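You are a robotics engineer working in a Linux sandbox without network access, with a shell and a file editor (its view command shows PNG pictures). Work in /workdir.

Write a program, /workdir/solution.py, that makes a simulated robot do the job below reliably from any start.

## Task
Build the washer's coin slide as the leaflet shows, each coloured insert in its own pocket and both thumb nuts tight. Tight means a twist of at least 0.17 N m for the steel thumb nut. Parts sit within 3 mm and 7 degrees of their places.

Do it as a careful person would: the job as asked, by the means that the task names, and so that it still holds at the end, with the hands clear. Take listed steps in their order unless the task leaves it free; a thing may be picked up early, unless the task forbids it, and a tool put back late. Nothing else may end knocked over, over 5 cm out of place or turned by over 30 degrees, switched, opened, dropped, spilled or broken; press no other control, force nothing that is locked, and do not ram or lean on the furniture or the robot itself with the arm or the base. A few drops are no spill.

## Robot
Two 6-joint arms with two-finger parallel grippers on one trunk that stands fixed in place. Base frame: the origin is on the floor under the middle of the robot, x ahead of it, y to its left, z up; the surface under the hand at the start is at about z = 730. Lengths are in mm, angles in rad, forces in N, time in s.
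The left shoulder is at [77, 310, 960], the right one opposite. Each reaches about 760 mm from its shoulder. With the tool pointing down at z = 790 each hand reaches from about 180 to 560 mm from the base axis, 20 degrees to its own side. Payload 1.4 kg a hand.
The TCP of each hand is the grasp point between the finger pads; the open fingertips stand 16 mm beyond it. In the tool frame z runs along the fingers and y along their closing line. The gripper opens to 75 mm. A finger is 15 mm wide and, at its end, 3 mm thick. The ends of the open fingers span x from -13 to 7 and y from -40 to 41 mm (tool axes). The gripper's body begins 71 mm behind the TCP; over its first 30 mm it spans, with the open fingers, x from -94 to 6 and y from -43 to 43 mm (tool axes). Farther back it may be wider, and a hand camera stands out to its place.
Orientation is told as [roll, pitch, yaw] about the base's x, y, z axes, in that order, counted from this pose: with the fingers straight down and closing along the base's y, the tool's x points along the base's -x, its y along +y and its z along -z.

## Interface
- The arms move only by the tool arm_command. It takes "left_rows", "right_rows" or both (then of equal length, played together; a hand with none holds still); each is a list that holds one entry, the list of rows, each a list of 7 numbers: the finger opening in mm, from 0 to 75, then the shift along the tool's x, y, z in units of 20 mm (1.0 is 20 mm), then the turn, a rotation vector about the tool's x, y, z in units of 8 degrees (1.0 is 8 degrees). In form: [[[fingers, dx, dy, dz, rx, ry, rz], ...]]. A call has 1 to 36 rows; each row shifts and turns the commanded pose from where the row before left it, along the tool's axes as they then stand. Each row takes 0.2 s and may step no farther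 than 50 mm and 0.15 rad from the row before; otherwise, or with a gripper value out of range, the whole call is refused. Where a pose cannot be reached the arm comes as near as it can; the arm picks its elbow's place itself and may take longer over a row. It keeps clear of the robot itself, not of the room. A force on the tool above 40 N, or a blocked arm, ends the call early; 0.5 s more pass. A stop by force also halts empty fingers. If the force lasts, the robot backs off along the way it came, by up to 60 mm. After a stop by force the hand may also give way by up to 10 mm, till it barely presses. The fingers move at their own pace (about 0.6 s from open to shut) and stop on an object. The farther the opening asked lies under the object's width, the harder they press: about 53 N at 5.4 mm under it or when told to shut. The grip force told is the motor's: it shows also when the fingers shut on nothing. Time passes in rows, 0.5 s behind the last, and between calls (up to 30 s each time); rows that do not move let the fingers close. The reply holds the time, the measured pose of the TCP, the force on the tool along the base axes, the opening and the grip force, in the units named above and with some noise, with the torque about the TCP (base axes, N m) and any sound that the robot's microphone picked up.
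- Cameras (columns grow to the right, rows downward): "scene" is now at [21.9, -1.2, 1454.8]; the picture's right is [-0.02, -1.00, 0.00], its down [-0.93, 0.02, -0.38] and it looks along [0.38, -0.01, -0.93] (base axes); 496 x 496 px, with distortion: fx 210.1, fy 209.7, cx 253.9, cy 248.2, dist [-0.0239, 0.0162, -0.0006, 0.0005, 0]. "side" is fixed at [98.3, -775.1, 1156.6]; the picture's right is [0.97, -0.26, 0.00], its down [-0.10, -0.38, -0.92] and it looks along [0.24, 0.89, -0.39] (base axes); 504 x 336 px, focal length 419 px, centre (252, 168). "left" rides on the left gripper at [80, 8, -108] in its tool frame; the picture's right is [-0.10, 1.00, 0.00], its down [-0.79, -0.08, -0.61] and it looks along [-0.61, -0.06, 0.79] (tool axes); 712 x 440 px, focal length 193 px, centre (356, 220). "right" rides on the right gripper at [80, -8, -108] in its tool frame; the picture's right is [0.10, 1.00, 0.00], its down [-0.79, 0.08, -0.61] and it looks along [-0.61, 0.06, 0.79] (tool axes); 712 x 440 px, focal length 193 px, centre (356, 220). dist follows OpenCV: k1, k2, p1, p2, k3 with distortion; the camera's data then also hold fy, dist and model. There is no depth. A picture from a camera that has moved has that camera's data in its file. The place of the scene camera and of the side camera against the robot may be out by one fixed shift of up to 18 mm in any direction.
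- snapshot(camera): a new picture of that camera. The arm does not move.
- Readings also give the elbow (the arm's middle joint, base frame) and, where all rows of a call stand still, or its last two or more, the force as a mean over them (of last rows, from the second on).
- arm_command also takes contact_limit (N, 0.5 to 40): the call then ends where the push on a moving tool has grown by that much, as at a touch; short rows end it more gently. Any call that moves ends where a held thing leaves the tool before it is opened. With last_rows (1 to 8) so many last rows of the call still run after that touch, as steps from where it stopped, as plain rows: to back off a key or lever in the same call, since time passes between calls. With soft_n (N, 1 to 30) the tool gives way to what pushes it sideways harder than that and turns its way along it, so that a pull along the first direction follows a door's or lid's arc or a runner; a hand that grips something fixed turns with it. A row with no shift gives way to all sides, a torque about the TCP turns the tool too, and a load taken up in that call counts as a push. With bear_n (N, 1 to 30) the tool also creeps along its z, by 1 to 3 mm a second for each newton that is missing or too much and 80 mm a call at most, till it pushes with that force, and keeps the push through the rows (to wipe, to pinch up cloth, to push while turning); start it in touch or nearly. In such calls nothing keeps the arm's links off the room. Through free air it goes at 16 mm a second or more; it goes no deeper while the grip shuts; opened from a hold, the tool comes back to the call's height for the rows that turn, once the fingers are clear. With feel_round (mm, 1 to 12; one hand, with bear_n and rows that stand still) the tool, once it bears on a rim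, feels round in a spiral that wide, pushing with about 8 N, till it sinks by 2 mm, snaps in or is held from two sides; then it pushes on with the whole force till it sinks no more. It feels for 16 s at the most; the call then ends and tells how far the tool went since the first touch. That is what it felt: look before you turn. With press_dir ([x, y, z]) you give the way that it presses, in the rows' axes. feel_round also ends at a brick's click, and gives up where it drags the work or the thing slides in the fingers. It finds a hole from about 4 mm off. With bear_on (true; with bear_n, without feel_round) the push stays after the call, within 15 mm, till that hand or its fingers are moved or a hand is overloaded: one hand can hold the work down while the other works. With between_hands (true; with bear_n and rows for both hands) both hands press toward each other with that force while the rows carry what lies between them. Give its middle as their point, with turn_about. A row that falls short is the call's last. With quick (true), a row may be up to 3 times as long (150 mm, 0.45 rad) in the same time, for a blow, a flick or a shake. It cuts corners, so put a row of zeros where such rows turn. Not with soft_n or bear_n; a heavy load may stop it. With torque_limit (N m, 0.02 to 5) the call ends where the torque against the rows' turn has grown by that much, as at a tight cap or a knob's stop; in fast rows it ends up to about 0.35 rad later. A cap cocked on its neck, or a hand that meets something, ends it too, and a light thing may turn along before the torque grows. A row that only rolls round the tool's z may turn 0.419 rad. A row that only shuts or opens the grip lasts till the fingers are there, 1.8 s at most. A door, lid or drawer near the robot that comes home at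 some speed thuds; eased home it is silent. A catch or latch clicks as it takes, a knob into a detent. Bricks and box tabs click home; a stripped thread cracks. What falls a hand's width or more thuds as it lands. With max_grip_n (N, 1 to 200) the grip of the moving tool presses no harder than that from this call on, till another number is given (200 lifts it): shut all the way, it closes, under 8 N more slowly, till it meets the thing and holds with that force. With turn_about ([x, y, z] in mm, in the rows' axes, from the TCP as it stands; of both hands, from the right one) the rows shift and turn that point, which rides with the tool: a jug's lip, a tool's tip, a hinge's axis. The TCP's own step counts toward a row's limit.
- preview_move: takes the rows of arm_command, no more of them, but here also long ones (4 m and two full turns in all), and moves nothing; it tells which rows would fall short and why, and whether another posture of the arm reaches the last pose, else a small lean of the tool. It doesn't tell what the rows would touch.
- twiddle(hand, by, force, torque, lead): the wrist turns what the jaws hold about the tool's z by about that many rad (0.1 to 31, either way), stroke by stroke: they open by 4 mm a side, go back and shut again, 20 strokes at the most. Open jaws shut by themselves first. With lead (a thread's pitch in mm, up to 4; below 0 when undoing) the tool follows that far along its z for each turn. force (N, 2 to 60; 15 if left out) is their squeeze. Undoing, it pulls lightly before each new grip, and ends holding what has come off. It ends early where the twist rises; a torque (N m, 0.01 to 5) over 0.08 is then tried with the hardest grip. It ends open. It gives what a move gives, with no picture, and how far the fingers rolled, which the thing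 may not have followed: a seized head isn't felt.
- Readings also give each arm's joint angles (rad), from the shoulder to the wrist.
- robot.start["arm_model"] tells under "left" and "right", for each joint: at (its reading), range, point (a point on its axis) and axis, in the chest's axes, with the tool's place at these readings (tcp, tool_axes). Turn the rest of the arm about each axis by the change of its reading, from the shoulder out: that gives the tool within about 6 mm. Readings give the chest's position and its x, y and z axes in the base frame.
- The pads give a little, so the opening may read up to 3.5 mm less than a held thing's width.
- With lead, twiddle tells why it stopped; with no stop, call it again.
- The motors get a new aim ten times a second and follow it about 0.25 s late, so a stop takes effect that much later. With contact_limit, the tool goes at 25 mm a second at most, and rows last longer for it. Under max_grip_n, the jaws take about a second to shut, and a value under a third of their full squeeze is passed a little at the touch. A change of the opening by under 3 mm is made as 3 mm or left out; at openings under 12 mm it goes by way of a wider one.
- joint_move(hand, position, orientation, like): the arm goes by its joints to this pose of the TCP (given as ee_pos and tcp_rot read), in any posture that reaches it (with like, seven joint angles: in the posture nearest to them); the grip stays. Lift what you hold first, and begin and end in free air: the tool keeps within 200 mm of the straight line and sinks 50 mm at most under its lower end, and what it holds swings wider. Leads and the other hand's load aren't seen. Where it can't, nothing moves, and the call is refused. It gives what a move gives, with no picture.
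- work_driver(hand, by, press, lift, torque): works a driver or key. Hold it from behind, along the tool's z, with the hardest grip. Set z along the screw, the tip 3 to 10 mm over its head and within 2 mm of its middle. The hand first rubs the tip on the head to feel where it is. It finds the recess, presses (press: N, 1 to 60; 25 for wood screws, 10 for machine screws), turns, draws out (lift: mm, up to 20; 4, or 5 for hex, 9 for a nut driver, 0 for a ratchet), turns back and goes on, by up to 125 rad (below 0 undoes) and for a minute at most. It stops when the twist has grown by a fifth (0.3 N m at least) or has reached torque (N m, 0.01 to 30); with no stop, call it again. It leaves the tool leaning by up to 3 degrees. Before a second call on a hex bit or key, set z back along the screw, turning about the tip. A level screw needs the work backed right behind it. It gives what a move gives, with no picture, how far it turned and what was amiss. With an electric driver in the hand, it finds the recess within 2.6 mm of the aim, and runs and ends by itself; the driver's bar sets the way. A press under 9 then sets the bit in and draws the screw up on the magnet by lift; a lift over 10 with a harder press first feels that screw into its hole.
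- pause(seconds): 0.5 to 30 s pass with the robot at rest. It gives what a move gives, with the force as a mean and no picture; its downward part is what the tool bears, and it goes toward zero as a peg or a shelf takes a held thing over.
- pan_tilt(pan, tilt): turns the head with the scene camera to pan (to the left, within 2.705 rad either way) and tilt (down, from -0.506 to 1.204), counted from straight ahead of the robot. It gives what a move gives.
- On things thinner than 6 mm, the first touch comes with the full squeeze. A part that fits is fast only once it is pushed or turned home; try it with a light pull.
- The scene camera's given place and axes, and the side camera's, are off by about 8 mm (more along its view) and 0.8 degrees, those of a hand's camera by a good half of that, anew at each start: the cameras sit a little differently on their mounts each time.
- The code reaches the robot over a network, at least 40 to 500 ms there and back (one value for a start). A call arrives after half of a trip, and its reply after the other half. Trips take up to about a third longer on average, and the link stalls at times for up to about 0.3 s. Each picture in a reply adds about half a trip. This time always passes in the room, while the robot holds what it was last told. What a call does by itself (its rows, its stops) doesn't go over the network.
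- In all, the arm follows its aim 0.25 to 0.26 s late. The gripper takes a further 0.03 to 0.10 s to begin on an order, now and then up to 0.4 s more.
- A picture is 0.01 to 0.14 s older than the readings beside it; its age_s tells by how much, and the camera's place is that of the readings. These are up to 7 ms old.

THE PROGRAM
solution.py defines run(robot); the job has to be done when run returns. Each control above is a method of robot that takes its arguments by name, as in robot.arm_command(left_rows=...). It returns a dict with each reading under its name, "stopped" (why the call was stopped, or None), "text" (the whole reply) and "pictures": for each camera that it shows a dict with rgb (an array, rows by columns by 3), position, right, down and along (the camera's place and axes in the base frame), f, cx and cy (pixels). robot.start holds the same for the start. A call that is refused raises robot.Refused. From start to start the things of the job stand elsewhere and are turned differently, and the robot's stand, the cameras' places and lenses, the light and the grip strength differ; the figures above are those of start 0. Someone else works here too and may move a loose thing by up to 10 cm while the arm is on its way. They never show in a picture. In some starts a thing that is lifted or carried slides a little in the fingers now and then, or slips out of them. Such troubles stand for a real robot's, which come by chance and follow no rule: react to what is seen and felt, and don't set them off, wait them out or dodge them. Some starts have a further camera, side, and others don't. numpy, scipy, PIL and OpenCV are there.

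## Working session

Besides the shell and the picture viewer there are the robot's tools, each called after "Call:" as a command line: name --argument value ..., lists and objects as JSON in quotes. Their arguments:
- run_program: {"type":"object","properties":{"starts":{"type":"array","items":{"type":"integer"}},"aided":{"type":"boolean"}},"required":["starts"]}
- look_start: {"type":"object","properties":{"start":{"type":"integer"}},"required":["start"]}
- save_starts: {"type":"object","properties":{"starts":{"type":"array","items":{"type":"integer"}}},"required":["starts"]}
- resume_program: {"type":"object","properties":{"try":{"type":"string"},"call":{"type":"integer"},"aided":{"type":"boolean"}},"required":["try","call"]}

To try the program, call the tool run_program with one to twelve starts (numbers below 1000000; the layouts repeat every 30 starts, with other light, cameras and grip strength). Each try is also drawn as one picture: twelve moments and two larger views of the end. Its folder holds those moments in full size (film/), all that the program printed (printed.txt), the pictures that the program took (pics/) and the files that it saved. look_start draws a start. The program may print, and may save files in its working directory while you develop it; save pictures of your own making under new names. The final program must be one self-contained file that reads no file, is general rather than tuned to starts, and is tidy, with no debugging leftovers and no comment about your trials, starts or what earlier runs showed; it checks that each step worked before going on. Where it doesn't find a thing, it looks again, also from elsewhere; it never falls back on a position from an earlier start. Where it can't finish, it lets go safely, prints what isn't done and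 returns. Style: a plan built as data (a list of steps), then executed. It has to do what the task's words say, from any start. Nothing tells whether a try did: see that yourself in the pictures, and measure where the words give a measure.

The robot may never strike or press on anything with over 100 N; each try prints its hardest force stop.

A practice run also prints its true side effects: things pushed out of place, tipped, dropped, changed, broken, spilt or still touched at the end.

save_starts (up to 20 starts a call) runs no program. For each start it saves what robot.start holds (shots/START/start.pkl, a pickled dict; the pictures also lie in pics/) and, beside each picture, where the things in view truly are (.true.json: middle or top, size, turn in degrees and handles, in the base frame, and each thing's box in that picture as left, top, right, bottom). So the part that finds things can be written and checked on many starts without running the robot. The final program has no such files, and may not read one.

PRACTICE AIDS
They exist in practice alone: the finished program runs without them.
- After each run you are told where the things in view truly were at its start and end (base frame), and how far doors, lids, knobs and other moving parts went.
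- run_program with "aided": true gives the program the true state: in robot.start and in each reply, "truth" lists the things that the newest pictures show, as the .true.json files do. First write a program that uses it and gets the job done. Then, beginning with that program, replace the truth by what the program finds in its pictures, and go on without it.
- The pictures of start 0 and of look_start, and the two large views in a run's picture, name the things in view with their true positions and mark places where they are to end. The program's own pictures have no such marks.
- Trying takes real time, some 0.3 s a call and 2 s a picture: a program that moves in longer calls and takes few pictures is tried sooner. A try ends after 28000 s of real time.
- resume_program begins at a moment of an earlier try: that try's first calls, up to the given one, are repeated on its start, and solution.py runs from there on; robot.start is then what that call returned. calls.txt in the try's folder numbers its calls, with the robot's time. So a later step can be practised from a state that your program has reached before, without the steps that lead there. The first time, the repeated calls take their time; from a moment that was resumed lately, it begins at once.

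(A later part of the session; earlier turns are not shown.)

View /workdir/v/a.png

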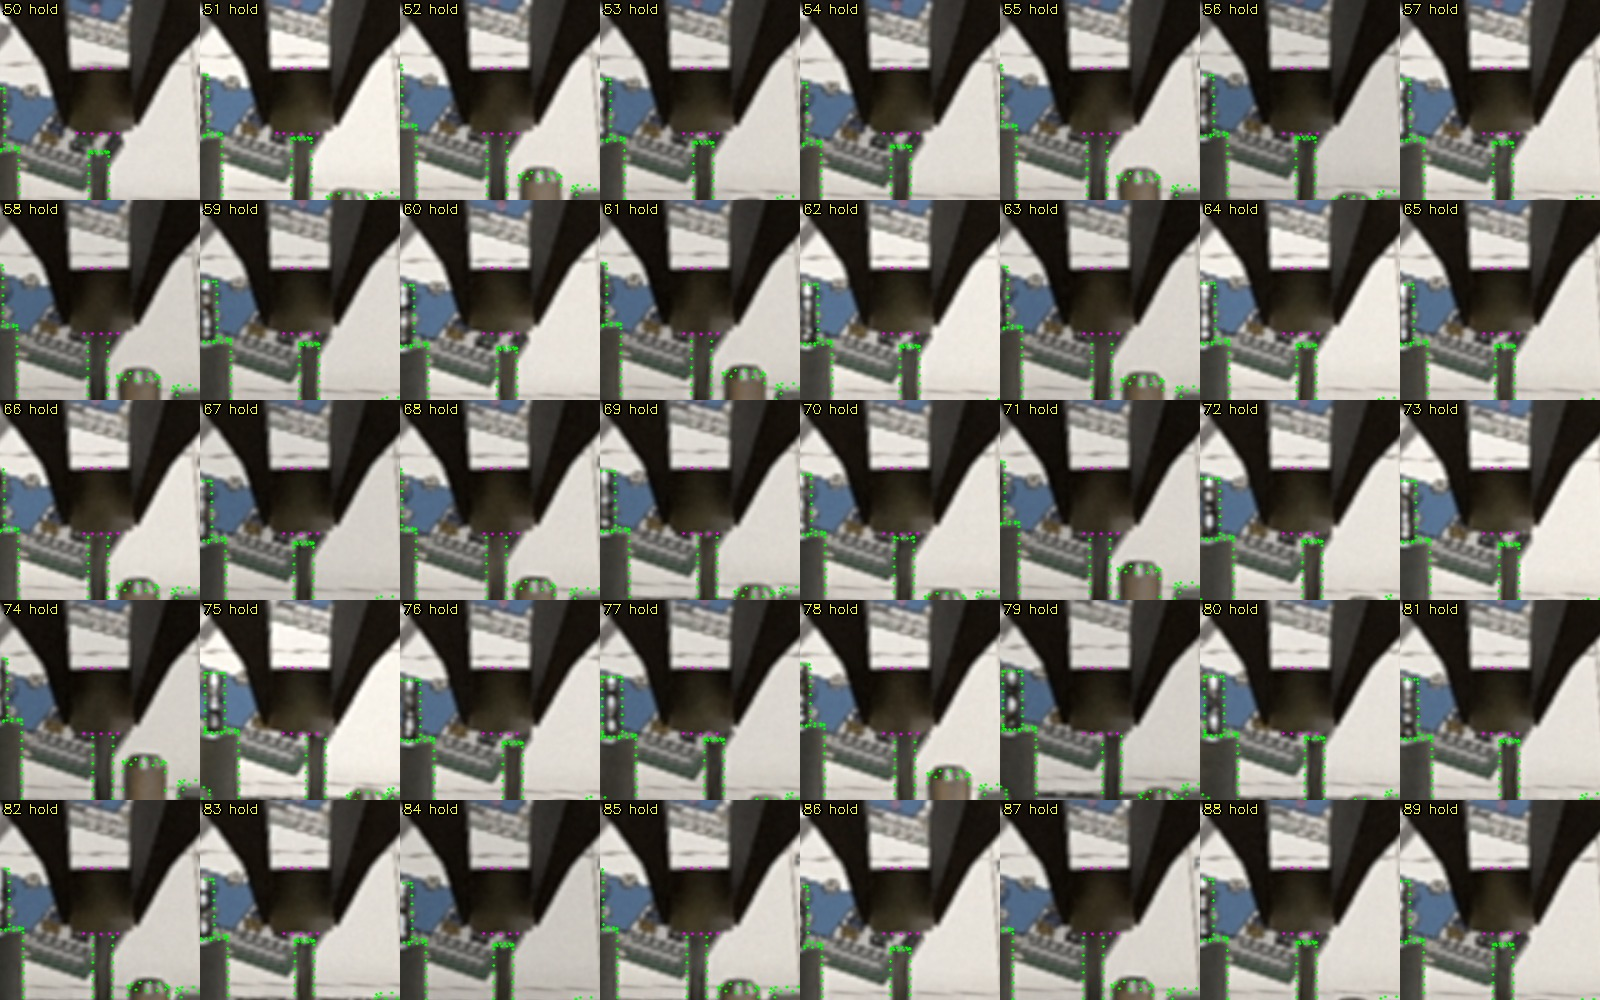

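```bash
cd /workdir; ls runs/030_start4/film runs/030_start4/pics | head -30; grep -n -A32 "def gripper_points" src/*.py | cut -c1-170; grep -n -E "^(PINS|STUDS|PILLAR_TOP|FLOOR_Z|STUD_TOP|HOLDER)" src/*.py; sed -n 1,60p src/c_models.py
```

```text
runs/030_start4/film:
00_0s.png
01_47s.png
02_118s.png
03_235s.png
04_360s.png
05_563s.png
06_857s.png
07_1056s.png
08_1302s.png
09_1606s.png
10_2086s.png
11_2526s.png

runs/030_start4/pics:
000_left.json
000_left.png
000_right.json
000_right.png
000_scene.json
000_scene.png
000_side.json
000_side.png
006_scene.json
006_scene.png
009_left.json
009_left.png
011_left.json
011_left.png
014_left.json
src/c_models.py:83:def gripper_points(opening, hand=None):
src/c_models.py-84-    """Points over the gripper, and over a hand's camera: x, y, z and the level of the terrain that each has to clear."""
src/c_models.py-85-    points = []
src/c_models.py-86-    for z in (16, 12, 8, 3, -3, -10, -19, -30, -42, -54, -68):
src/c_models.py-87-        back, front, thickness = (np.interp(-z, -FINGER[:, 0], FINGER[:, k]) for k in (1, 2, 3))
src/c_models.py-88-        level = 0 if z > -15 else 1
src/c_models.py-89-        across = np.linspace(back - 1, front + 0.5, 2 + int((front - back) / (7 + 8 * level)))
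src/c_models.py-90-        for x, y, side in product(across, (0.8, thickness), (-1, 1)):
src/c_models.py-91-            points.append([x, side * (opening / 2 + y), z, level])
src/c_models.py-92-    points += [[x, y, z, 2] for x, y, z in product((-94, -69, -44, -19, 6), (-43, -15, 15, 43), (-71, -101))]
src/c_models.py-93-    points += [[x, y, z, 2] for (x, y), z in product(circle(-44, 0, 36, 8), (-130, -165, -200))]
src/c_models.py-94-    if hand:
src/c_models.py-95-        box = apply(CAMERA_MOUNT[hand], list(product((-11, 0, 11), (-11, 0, 11), (-5, -16, -27))))
src/c_models.py-96-        points += [[*point, 1] for point in np.vstack([box, np.linspace([-10, 0, -115], box[-2], 8)])]
src/c_models.py-97-    return np.array(points)
src/c_models.py-98-
src/c_models.py-99-
src/c_models.py-100-# ---------------------------------------------------------------- heights, for keeping clear of things
src/c_models.py-101-
src/c_models.py-102-GROUND_CORNER, GROUND_CELLS = np.array([-720.0, -800.0]), (1200, 1600)
src/c_models.py-103-SIDE_MARGINS, HEIGHT_MARGINS = (1, 4, 10), np.array([0.8, 3.0, 6.0])
src/c_models.py-104-
src/c_models.py-105-
src/c_models.py-106-def cells(points):
src/c_models.py-107-    i = np.clip((points[..., 0] - GROUND_CORNER[0]).astype(np.int32), 0, GROUND_CELLS[0] - 1)
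src/c_models.py-108-    return i, np.clip((points[..., 1] - GROUND_CORNER[1]).astype(np.int32), 0, GROUND_CELLS[1] - 1)
src/c_models.py-109-
src/c_models.py-110-
src/c_models.py-111-def stamp(heights, shape, T):
src/c_models.py-112-    """Raises a map of heights (1 mm cells) to the top of the shape."""
src/c_models.py-113-    for planes, corners, _, _ in shape.solids:
src/c_models.py-114-        corners, planes = apply(T, corners), planes @ inv(T)
src/c_models.py-115-        (i0, j0), (i1, j1) = cells(corners.min(0) - 1), cells(corners.max(0) + 2)
src/c_models.py:12:PINS = [(38.6, 30.0), (38.6, -30.0), (-38.6, 30.0), (-38.6, -30.0)]
src/c_models.py:13:STUDS = [(40.0, 0.0), (-40.0, 0.0)]
src/c_models.py:14:PILLAR_TOP, STUD_TOP = 46.2, 63.5
src/c_models.py:15:HOLDER = (-121.8, -290.3)


# ---------------------------------------------------------------- the work place
# The work frame has its origin on the board, midway between the two studs; x points away from the robot.

BOARD_HEIGHT, DECK_TOP = 740.0, 851.0
TABLE_Z, FLOOR_Z = -10.0, 20.0
BOARD = (-230.0, 110.0, -355.0, 305.0)
TABLE = (-257.0, 460.0, -620.0, 580.0)
PLINTH = (-62.0, 62.0, -139.0, 109.0)
HOUSING = (-49.0, 49.0, -126.0, 100.6)
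PINS = [(38.6, 30.0), (38.6, -30.0), (-38.6, 30.0), (-38.6, -30.0)]
STUDS = [(40.0, 0.0), (-40.0, 0.0)]
PILLAR_TOP, STUD_TOP = 46.2, 63.5
HOLDER = (-121.8, -290.3)
LABELS = [(-225.1, -211.0, -85.2, 35.0, 0.0), (-60.3, -51.0, -50.2, 20.1, 7.9)]


def fixture_shape():
    """The board with its wooden rests, and the housing on its green plinth."""
    shape = Shape(6.0).box(*BOARD, TABLE_Z, 0).rim(*LABELS[0])
    shape.spacing = 3.5
    for y in (-210.2, -290.2):
        shape.box(-69.6, 49.8, y - 18.8, y + 18.8, 0, 7.8)
        for x in (-60, -10, 40):
            shape.rim(x - 4.8, x + 4.8, y - 13.8, y + 13.8, 7.8)
    x, y = HOLDER
    for side in (-1, 1):
        shape.box(*sorted((x + side * 3.1, x + side * 9.1)), y - 28.1, y + 28.1, 0, 11.6)
        shape.box(x - 3.1, x + 3.1, *sorted((y + side * 22.1, y + side * 28.1)), 0, 11.6, edges=("high",))
    for x0, x1, y in ((-195, -105, 141.8), (-195, -105, 239.8), (-200, -133.2, 33.0), (-200, -133.2, -107.1)):
        shape.box(x0, x1, y - 3.8, y + 3.8, 0, 7.6)
    shape.box(*PLINTH, 0, 7.9).rim(*LABELS[1]).box(*HOUSING, 7.9, FLOOR_Z)
    shape.box(-49, 49, 92.4, 100.6, FLOOR_Z, 46.0).box(-6.2, 6.2, 21.7, 33.3, FLOOR_Z, 28.8)
    for side in (-1, 1):
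        shape.box(*sorted((side * 30.4, side * 36.6)), -126.0, -51.4, FLOOR_Z, 29.0)
    shape.spacing = 2.5
    for x, y in PINS:
        shape.post(x, y, 2.9, FLOOR_Z, 45.0)
    for x, y in STUDS:
        shape.post(x, y, 6.85, FLOOR_Z, PILLAR_TOP).post(x, y, 2.9, PILLAR_TOP, STUD_TOP)
    for x, y in product((-29.1, -9.2, 9.2, 29.1), (52.0, 86.1)):
        shape.box(x - 1.3, x + 1.3, y - 3, y + 3, FLOOR_Z, 27.0)
    for x, y in product((-44.0, -24.0), (143.0, 177.0, 228.0, 262.0)):
        shape.box(x - 1.3, x + 1.3, y - 3, y + 3, 0, 7.3)
    return shape


FIXTURE = fixture_shape()

# ---------------------------------------------------------------- the gripper

# Along a finger: z, x of its back edge, x of its front face, thickness.
FINGER = np.array([[16, -5.0, 5.9, 2.7], [12, -9.2, 5.8, 3.5], [4, -16.3, 6.0, 4.9], [-6, -23.7, 5.5, 7.0],
                   [-18, -36.0, 6.2, 10.2], [-32, -57.0, 6.2, 16.2], [-44, -77.0, 6.0, 21.7],
                   [-54, -92.0, 7.0, 24.2], [-71, -94.0, 7.0, 25.0]])
FULL_OPENING = 75.0
CAMERA_MOUNT = {"left": pose([80.92, 8.28, -107.58], rot([-0.4969, -0.5476, 1.6012])),
                "right": pose([79.86, -7.46, -107.56], rot([-0.5341, -0.4838, 1.4144]))}
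```

```bash
cd /workdir; cat src/i_plan.py; cat lib.py
```

```text
# ---------------------------------------------------------------- planning how to hold a part

PAD = np.array([[x, 0, z] for x, z in product(np.arange(-20, 6, 1.5), np.arange(15.3, -5, -1.5))
                if x > np.interp(-z, -FINGER[:, 0], FINGER[:, 1])])
TIP = 16.0
NARROW_GAP, WIDE_GAP = 3.2, 6.5
REGRASP_COST = 3.0
NUT_OPENING, NUT_SEAT, NUT_PITCH = 37.0, PILLAR_TOP + 6, 1.0


def spun_level(kind, T):
    """A round part's pose, spun about its own axis till its y axis is level."""
    return T @ pose(turn=rz(math.atan2(T[2, 1], T[2, 0]))) if kind.is_round and abs(T[2, 2]) < 0.995 else T


def posture_costs(arm, tools, opening, terrain):
    """How awkward each of the tool poses is for an arm and its camera; infinite where it can't get there."""
    (q, room), (q_above, room_above) = arm.model.reach(tools), arm.model.reach(pose(35 * UP) @ tools)
    room = np.min([room, room_above + 0.03, 1.4 - q[:, 0], 2.97 - q[:, 2]], 0)
    costs, good = np.full(len(tools), np.inf), room > 0.06
    camera = gripper_points(0, arm.hand)[len(gripper_points(0)):]
    good[good] = terrain.depth(tools[good], camera) < 0
    good[good] = ~meets_body(arm.hand, forward(arm.hand, q[good]), opening, BODY_MARGIN + 1)
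    costs[good] = (np.maximum(0.4 - room[good], 0) / 0.22) ** 2 + (terrain.depth(tools[good], camera, 1) > -4)
    costs[good] += 5 * behind_deck(tools[good, :3] @ arm.model.mount[:, 3], tools[good, :3] @ [0, 0, TIP + 10, 1], terrain)
    for poses, margin in product(forward(arm.hand, np.array([q[good], q_above[good]])), (5, 10)):
        costs[good] += meets_body(arm.hand, poses, opening + 4, BODY_MARGIN + margin)
    for failed in arm.failures:
        offsets = inv(failed) @ tools
        costs += 2.0 * (np.linalg.norm(offsets[:, :3, 3], axis=1) < 30) * (np.trace(offsets, axis1=1, axis2=2) > 3.75)
    return costs


def square_grasps(kind):
    """Tool pose in the part's frame, width and cost of each way to hold a part with the pads flat on it."""
    shallow = [-4, -2.7, -1.4] if kind is PLATE else [-1.5] if kind in INSERTS else []
    found, depths = {}, shallow + [0, 2, 4, 6.5]
    for rank, (axis, block, aims) in enumerate(kind.grips):
        low, high = np.reshape(block, (3, 2)).T
        width, y = high[axis] - low[axis], np.eye(3)[axis]
        body = gripper_points(width + 1)[:, :3]
        for sign, angle, depth, k in product((1, -1), np.arange(48) * 7.5 * DEG, depths, range(len(aims))):
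            turn = np.column_stack([sign * np.cross(y, np.roll(y, 1)), sign * y, np.roll(y, 1)]) @ ry(angle)
            G = pose(aims[k] + (depth - TIP) * turn[:, 2], turn)
            touch = apply(G, PAD)[np.all((apply(G, PAD) > low) & (apply(G, PAD) < high), 1)]
            key = min(np.round(kind.symmetries @ G + 1e-4, 1).reshape(-1, 16).tolist())
            if len(touch) > 11 and not kind.shape.holds(apply(G, body), 1).any():
                lever = np.cross(touch.mean(0) - [kind.balance, 0, 0], y)[2]
                cost = 22 / len(touch) + 0.5 * rank + (0.1 * kind.weight * abs(lever) if kind.weight else 0.15 * k)
                found.setdefault(tuple(key), (G, width, cost + 0.5 * (depth < 3 and kind.is_round)))
    return list(found.values())


def facing(kind, direction):
    """Normal, width and points to aim at, of the pair of faces that lies most nearly across a direction."""
    normals = np.diag(np.sign(direction))
    if kind.is_round:
        normals[1] = unit(direction * [1, 1, 0])
    axis, block, aims = max(kind.grips, key=lambda grip: normals[grip[0]] @ direction)
    return normals[axis], block[2 * axis + 1] - block[2 * axis], aims


def askew_grasps(part):
    """Like square grasps, but the pads meet the part at a slant: good enough to get it out of a corner."""
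    found = []
    for turn in Rotation.random(40000, random_state=0).as_matrix():
        if turn[2, 2] < -0.5 and abs(turn[2, 1]) < 0.55:
            turn = part.T[:3, :3].T @ turn
            normal, _, aims = facing(part.kind, turn[:, 1])
            if normal @ turn[:, 1] > 0.86:
                G = pose(aims[0] + (3 - TIP) * turn[:, 2], turn)
                near = apply(inv(G), part.kind.points)
                width = 2 * math.ceil(np.abs(near[(np.abs(near[:, 0] + 6) < 16) & (near[:, 2] < TIP + 2), 1]).max())
                found.append((G, width, 30 * (1 - normal @ turn[:, 1])))
    return found


class Grasps:
    """A table of ways to hold a part, each with its variants under the part's symmetries."""

    def __init__(self, grasps, symmetries, square=True):
        poses, self.widths, self.costs = (np.array(x) for x in zip(*grasps))
        self.variants, self.square = symmetries[:, None] @ poses, square


@lru_cache(maxsize=None)
def grasps_of(kind):
    return Grasps(square_grasps(kind), kind.symmetries)


class Station:
    """A pose T at which a part is taken or let go of, and the cost of going on from there.

    For each arm and grasp it has the cost, the variant to use and the gap to open beside the part."""

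    def __init__(self, grasps, T, arms, terrain, onward=0.0, final=False):
        self.grasps, self.T, self.arms, self.onward, self.final = grasps, T, arms, onward, final
        variants, widths = grasps.variants.reshape(-1, 4, 4), np.tile(grasps.widths, len(grasps.variants))
        slant, down = variants[:, :3, 1] @ T[2, :3], variants[:, :3, 2] @ -T[2, :3]
        costs, gaps = np.full((len(arms), len(variants)), np.inf, np.float32), np.full(len(variants), NARROW_GAP)
        for width in np.unique(grasps.widths):
            k = np.flatnonzero((widths == width) & (down > 0.2) & (np.abs(slant) < 0.55))
            k = k[terrain.depth(T @ variants[k], gripper_points(width)[::9]) < 0]
            postures = np.array([posture_costs(arm, T @ variants[k], width + 2 * NARROW_GAP, terrain) for arm in arms])
            k, postures = k[postures.min(0) < 14], postures[:, postures.min(0) < 14]
            tools = T @ variants[k]
            tight = np.maximum(*(terrain.depth(tools, gripper_points(width + 2 * gap)) for gap in (0.5, NARROW_GAP)))
            cramped = [terrain.depth(tools, gripper_points(width + 2 * gap), 1) > 0 for gap in (NARROW_GAP, WIDE_GAP)]
            gaps[k] = np.where(cramped[1], NARROW_GAP, WIDE_GAP)
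            postures += 1.2 * (1 - down[k]) + 6 * slant[k] ** 2 + 0.35 * (np.sum(cramped, 0) + np.maximum(tight + 2, 0))
            costs[:, k] = np.where(tight < 0, postures, np.inf)
        costs, gaps = costs.reshape(len(arms), len(grasps.variants), -1), gaps.reshape(len(grasps.variants), -1)
        self.costs, self.variants = costs.min(1), costs.argmin(1)
        self.gaps = np.take_along_axis(gaps, self.variants, 0)

    def tool(self, a, g):
        return self.T @ self.grasps.variants[self.variants[a, g], g]


class Move:
    """One pick and place: which arm, how it holds the part, and where it lets go of it."""

    def __init__(self, part, start, ends):
        totals = start.costs + start.grasps.costs + np.array([end.costs + end.onward for end in ends])
        e, a, g = np.unravel_index(totals.argmin(), totals.shape)
        self.part, self.arm, self.cost, self.final = part, start.arms[a], totals.min(), ends[e].final
        self.grasp, self.width, self.square = inv(part.T) @ start.tool(a, g), start.grasps.widths[g], start.grasps.square
        self.target, self.gaps = ends[e].tool(a, g) @ inv(self.grasp), (start.gaps[a, g], ends[e].gaps[a, g])


def free_places(part, terrain, count):
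    """Poses in which a part can be set down on the bare board, well clear of other things."""
    ground = raised(np.array(list(product(np.arange(-205, 90, 17), np.arange(-330, 290, 17)))), 0)
    kind, places = part.kind, []
    for rest, headings in kind.rests[:3] + [(levelled(kind, part.T)[:3, :3], math.pi)] * (kind in INSERTS + [PLATE]):
        for heading in np.arange(16 if headings else 1) * math.pi / 8:
            T = pose(turn=rz(heading) @ rest) @ pose(-kind.middle)
            T[2, 3] -= apply(T, kind.points)[:, 2].min()
            under = cells(apply(T, kind.points[::3]) + ground[:, None])
            free = (terrain.levels[2][under].max(1) < 0.1) & (terrain.supports[under].min(1) > -0.1)
            places += [spun_level(kind, pose(point) @ T) for point in ground[free]]
    return [places[k] for k in RANDOM.permutation(len(places))[:count]]


def plan_move(part, goals, arms, terrain, final=True):
    """The first move of the cheapest way to bring a part to one of the (pose, cost) goals.

    Where no one grasp serves at both ends, the way leads over places on the board."""
    kind, grasps = part.kind, grasps_of(part.kind)
    start = Station(grasps, spun_level(kind, part.T), arms, terrain)
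    ends = [Station(grasps, T, arms, terrain, cost, final) for T, cost in goals]
    move = Move(part, start, ends)
    if move.cost <= start.costs.min() + min(end.costs.min() + end.onward for end in ends) + REGRASP_COST:
        return move
    places = free_places(part, terrain, 300) + [part.T @ turn for turn in kind.lookalikes if kind.weight]
    stops = [Station(grasps, T, arms, terrain, np.inf) for T in places]
    for _ in range(3):
        onward = np.min([end.costs + end.onward for end in ends + stops], 0)
        for stop in stops:
            stop.onward = (stop.costs + grasps.costs + onward).min() + REGRASP_COST
    return Move(part, start, ends + stops)


def plan_escape(part, arms, terrain):
    """A move that only lifts a part out of a corner."""
    grasps = Grasps(askew_grasps(part) + square_grasps(part.kind), HOME[None], False)
    start = Station(grasps, part.T, arms, terrain)
    return Move(part, start, [start])


def plan_rest(arm, terrain):
    """The move that sets down what an arm holds."""
    part = arm.held
    grasps = Grasps([(inv(arm.carried()), round(arm.width), 0)], part.kind.symmetries, False)
    start = Station(grasps, part.T, [arm], terrain)
    start.costs[:] = start.variants[:] = 0
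    places = [(part.origin, 0 if part.kind.weight else 5)] + [(T, 0) for T in free_places(part, terrain, 150)]
    return Move(part, start, [Station(grasps, pose(lift * UP) @ T, [arm], terrain, cost + lift / 2)
                              for T, cost in places for lift in (0, 6)])


def plan_strokes(nut, arms, terrain):
    """The arm to turn a nut with, the tool's pose against the nut as each stroke begins, and the stroke's angle.

    The first of the arms is preferred."""
    step, options = 5 * DEG, []
    for (rank, arm), tilt in product(enumerate(arms), np.arange(-0.3, 1.0, 0.15)):
        grasps = np.array([pose(11 * UP, tool_turn(-k * step, tilt)) @ pose([2, 0, -11]) for k in range(72)])
        tools = pose([*nut.T[:2, 3], NUT_SEAT]) @ grasps
        worst = posture_costs(arm, tools, NUT_OPENING, terrain)
        worst += 0.5 * (terrain.depth(tools, gripper_points(NUT_OPENING), 1) > 0)
        worst[terrain.depth(tools, gripper_points(NUT_OPENING)) > 0] = np.inf
        for count in range(1, 41):
            worst = np.maximum(worst, np.roll(worst, -1))
            cost = 40 / count + worst.min() + 0.3 * rank + 0.3 * abs(tilt - 0.2)
            options.append((cost, arm, grasps[worst.argmin()], count * step))
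    cost, *best = min(options, key=lambda option: option[0])
    if not np.isfinite(cost):
        raise Unfinished("neither hand has room to turn the thumb nut")
    return best
import glob,pickle,json,time,sys,os
for f in sorted(glob.glob('/workdir/src/[a-w]_*.py')): exec(compile(open(f).read(),f,'exec'))
from vtools import lab,grid,panel
np.set_printoptions(precision=2,suppress=True,linewidth=200)
def truth0(s): return json.load(open(glob.glob(f'/workdir/shots/{s}/pics/*scene*.true.json')[0]))['things']
def true_fixture(th):
    p=[t for t in th if t['name']=='price plate'][0];R=rz((p['yaw']+90)*DEG)
    return pose(np.r_[p['centre'][:2],740]-R@[*HOLDER,0],R)
def zoomed(pic,bodies,p,size,n=400,gain=1.,cols=((255,0,255),(0,255,0),(255,255,0),(0,0,255))):
    T=pic.pose;d=np.array(p,float)-T[:3,3];D=np.linalg.norm(d);d/=D;r=unit(np.cross(d,[0,0,1.]));dn=np.cross(d,r)
    g=(np.arange(n)-n/2+.5)/n*size;X=T[:3,3]+D*d+g[None,:,None]*r+g[:,None,None]*dn
    im=np.ascontiguousarray(np.clip(pick(pic.rgb,pic.project(X),cv2.INTER_CUBIC)[...,::-1]*gain,0,255).astype('u1'))
    for k,(s,F) in enumerate(bodies):
        Y=apply(F,Outline(pic,s,F,[b for j,b in enumerate(bodies) if j!=k]).rows[:,:3])-T[:3,3]
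        for a,b in np.c_[Y@r,Y@dn]/np.maximum(Y@d,1)[:,None]*D/size*n+n/2-.5:
            if 0<a<n and 0<b<n: cv2.circle(im,(int(a*8),int(b*8)),8,cols[k%len(cols)],-1,cv2.LINE_AA,3)
    return im
def whole(pic,bodies,s=1.):
    im=np.ascontiguousarray(pic.rgb[...,::-1]).copy();im[pic.free==0]=im[pic.free==0]//2+60;im=cv2.resize(im,None,fx=s,fy=s,interpolation=cv2.INTER_CUBIC)
    for sh,F in bodies:
        for a,b in (pic.project(apply(F,Outline(pic,sh,F).rows[:,:3]))+.5)*s-.5: cv2.circle(im,(int(a*8),int(b*8)),4,(255,0,255),-1,cv2.LINE_AA,3)
    return im
def load_pics(d):
    out={}
    for h,v in d['pics'].items():
        out[h]=[]
        for x in v: p=Picture.__new__(Picture);p.__dict__.update(x);p.thin_edges=None;out[h].append(p)
    return out
def load_bench(run):
    d=pickle.load(open(f'/workdir/runs/{run}/log.pkl','rb'));b=Bench.__new__(Bench);b.parts=[];b.obstacles=UNEXPLORED;b.active=None;b.pictures=[];b.arms=[]
    for x in d['pics']: p=Picture.__new__(Picture);p.__dict__.update(x);b.pictures.append(p)
    for x in d['models']:
        m=Calibration.__new__(Calibration);m.__dict__.update(x);a=Arm.__new__(Arm);a.model=m;a.hand=m.hand;a.load=NO_LOAD;a.held=None;a.failures=[];a.usual_fit=.6;m.local=HOME;a.q=np.array([.3,0,1.7,1.2,1.5,0]);b.arms.append(a)
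    return b
def prep(b):
    for k,p in enumerate(b.pictures):
        p.wood=np.zeros(3);p.__dict__.pop('tints',None);p.number=getattr(p,'number',k)
    pts=spots(BOARD,12,0);pts=pts[~inside(pts,PLINTH,-10)]
    for a in b.arms:
        P=[p for p in b.pictures if p.hand==a.hand]
        if isinstance(a.model.sightings,list):
            old=a.model.sightings;a.model.sightings={p.number:x for p in P for x in old if x[0] is p.stance}
        w=np.median(np.vstack([p.tints(p.project(pts)[p.shows(p.project(pts))]) for p in P]),0)
        for p in P: p.wood=w
        a.wood=w
    return b
KINDS={'coin carrier':CARRIER,'guide roller':ROLLER,'return spring':SPRING,'ratchet bar':RATCHET,'yellow coin insert':YELLOW,'black blank insert':BLACK,'blue coin insert':BLUE,'green coin insert':GREEN,'chute cover':COVER,'price plate':PLATE}
def true_parts(s):
    th=truth0(s);B=true_fixture(th)
    return [(KINDS[t['name']],apply(inv(B),t['centre']),t['yaw']*DEG-math.atan2(B[1,0],B[0,0]),t['tilt']) for t in th]
def grid(ims,n,f):
    h=max(i.shape[0] for i in ims);w=max(i.shape[1] for i in ims);g=np.zeros((h*((len(ims)+n-1)//n),w*min(n,len(ims)),3),'u1')
    for k,i in enumerate(ims): g[k//n*h:k//n*h+i.shape[0],k%n*w:k%n*w+i.shape[1]]=i
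    cv2.imwrite(f,g)
def ready(run):
    """bench with second-pass poses, leaflet; cached"""
    b=prep(load_bench(run));f=f'/workdir/runs/{run}/ready.pkl'
    if os.path.exists(f):
        d=pickle.load(open(f,'rb'))
        for p,T in zip(b.pictures,d['poses']): p.pose=T
        for a,m in zip(b.arms,d['models']): a.model.__dict__.update(m)
    else:
        for a in b.arms:
            for p in b.pictures:
                if p.hand==a.hand: b.localise(a,p)
        d=dict(poses=[p.pose for p in b.pictures],L=locate_leaflet(b.pictures),models=[a.model.__dict__ for a in b.arms]);pickle.dump(d,open(f,'wb'))
    for p in b.pictures: p.__dict__.pop('hues',None)
    b.obstacles=[(LEAFLET,d['L'])];b.printed=[raised(rectangle(*l[:4]),l[4]) for l in LABELS]+[apply(d['L'],LEAFLET.solids[0][1]),apply(inv(b.arms[0].model.board),DECK.solids[0][1]),raised(rectangle(-600,TABLE[0],-900,900),TABLE_Z)];b.L=d['L'];b.base=pose(sum(a.model.errors[:3] for a in b.arms)*[1/3,1/2,0])@inv(b.arms[0].model.board);b.plan=PLAN;b.phantoms=[]
    return b
RUNS=sorted([os.path.basename(r) for r in glob.glob('/workdir/runs/014_*')+glob.glob('/workdir/runs/017_*')+glob.glob('/workdir/runs/018_*')+glob.glob('/workdir/runs/019_*')],key=lambda r:int(r.split('start')[1]))
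def pmap(f,xs):
    from multiprocessing import Pool
    cv2.setNumThreads(1)
    with Pool(2) as P: return P.map(f,xs,1)
BYNAME={k.name:k for k in list(KINDS.values())+[NUT]}
def with_found(run):
    b=ready(run);b.parts=[Part(BYNAME[n],T,None,f) for n,T,f,_ in pickle.load(open(f'/workdir/runs/{run}/found.pkl','rb'))['parts']];return b
def runof(s): return [r for r in RUNS if r.endswith('start%d'%s)][-1]
RUNS=[r for r in RUNS if r[:3] in('014','017')]
def load_log(run):
    d=pickle.load(open(f'/workdir/runs/{run}/log.pkl','rb'));P={}
    for n,x in d['pics'].items():
        p=Picture.__new__(Picture);p.__dict__.update(x);p.rgb=cv2.imdecode(x['rgb'],-1);p.free=cv2.imdecode(x['free'],-1);P[n]=p
    d['P']=P;return d
WANT=[COVER,CARRIER,PLATE,BLUE,GREEN,SPRING,SPRING,YELLOW,YELLOW,RATCHET,BLACK,BLACK]+[ROLLER]*4+[NUT,NUT]
def synthetic(s):
    """bench from truth with ideal arms"""
    B=true_fixture(truth0(s));b=Bench.__new__(Bench);b.parts=[];b.active=None;b.pictures=[];b.arms=[];b.base=inv(B);b.plan=PLAN;b.phantoms=[]
    b.obstacles=[(LEAFLET,pose([170,0,0]))]
    for h in SIDE:
        a=Arm.__new__(Arm);a.model=Calibration(h,B);a.hand=h;a.load=NO_LOAD;a.held=None;a.failures=[];a.q=np.array([.3,0,1.7,1.2,1.5,0]);b.arms.append(a)
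    for k,c,yaw,tl in true_parts(s):
        R=UPRIGHT if tl<45 else ON_HEAD if tl>135 else ON_SIDE if k.is_round else ON_FACE
        if k is SPRING: R=ON_SIDE
        T=pose(c,rz(yaw)@R)@pose(-k.middle);T[2,3]-=clearances(k,T,BARE.supports).min()
        b.parts.append(Part(k,T,None,.5))
    return b
def from_log(run):
    d=load_log(run);b=Builder.__new__(Builder);b.active=None;b.pictures=[d['P'][n] for n in d['survey']];b.arms=[];b.plan=PLAN;b.phantoms=[];b.printed=d['printed'];b.d=d
    for x in d['models']:
        m=Calibration.__new__(Calibration);m.__dict__.update(x);a=Arm.__new__(Arm);a.model=m;a.hand=m.hand;a.load=NO_LOAD;a.held=None;a.failures=[];a.usual_fit=.6;m.local=HOME;a.q=np.array([.3,0,1.7,1.2,1.5,0]);b.arms.append(a)
    b.base=pose(sum(a.model.errors[:3] for a in b.arms)*[1/3,1/2,0])@inv(b.arms[0].model.board)
    b.obstacles=[(LEAFLET,T) for T in d['obstacles']];b.parts=[]
    for n,T,f,done in d['parts']:
        p=Part(BYNAME[n],T,None,f);b.parts.append(p)
        if done: p.built_in=min((s for s in PLAN if s.kind is p.kind),key=lambda s:np.linalg.norm(apply(s.goal(b.parts),p.kind.middle)-p.middle()))
    return b
```

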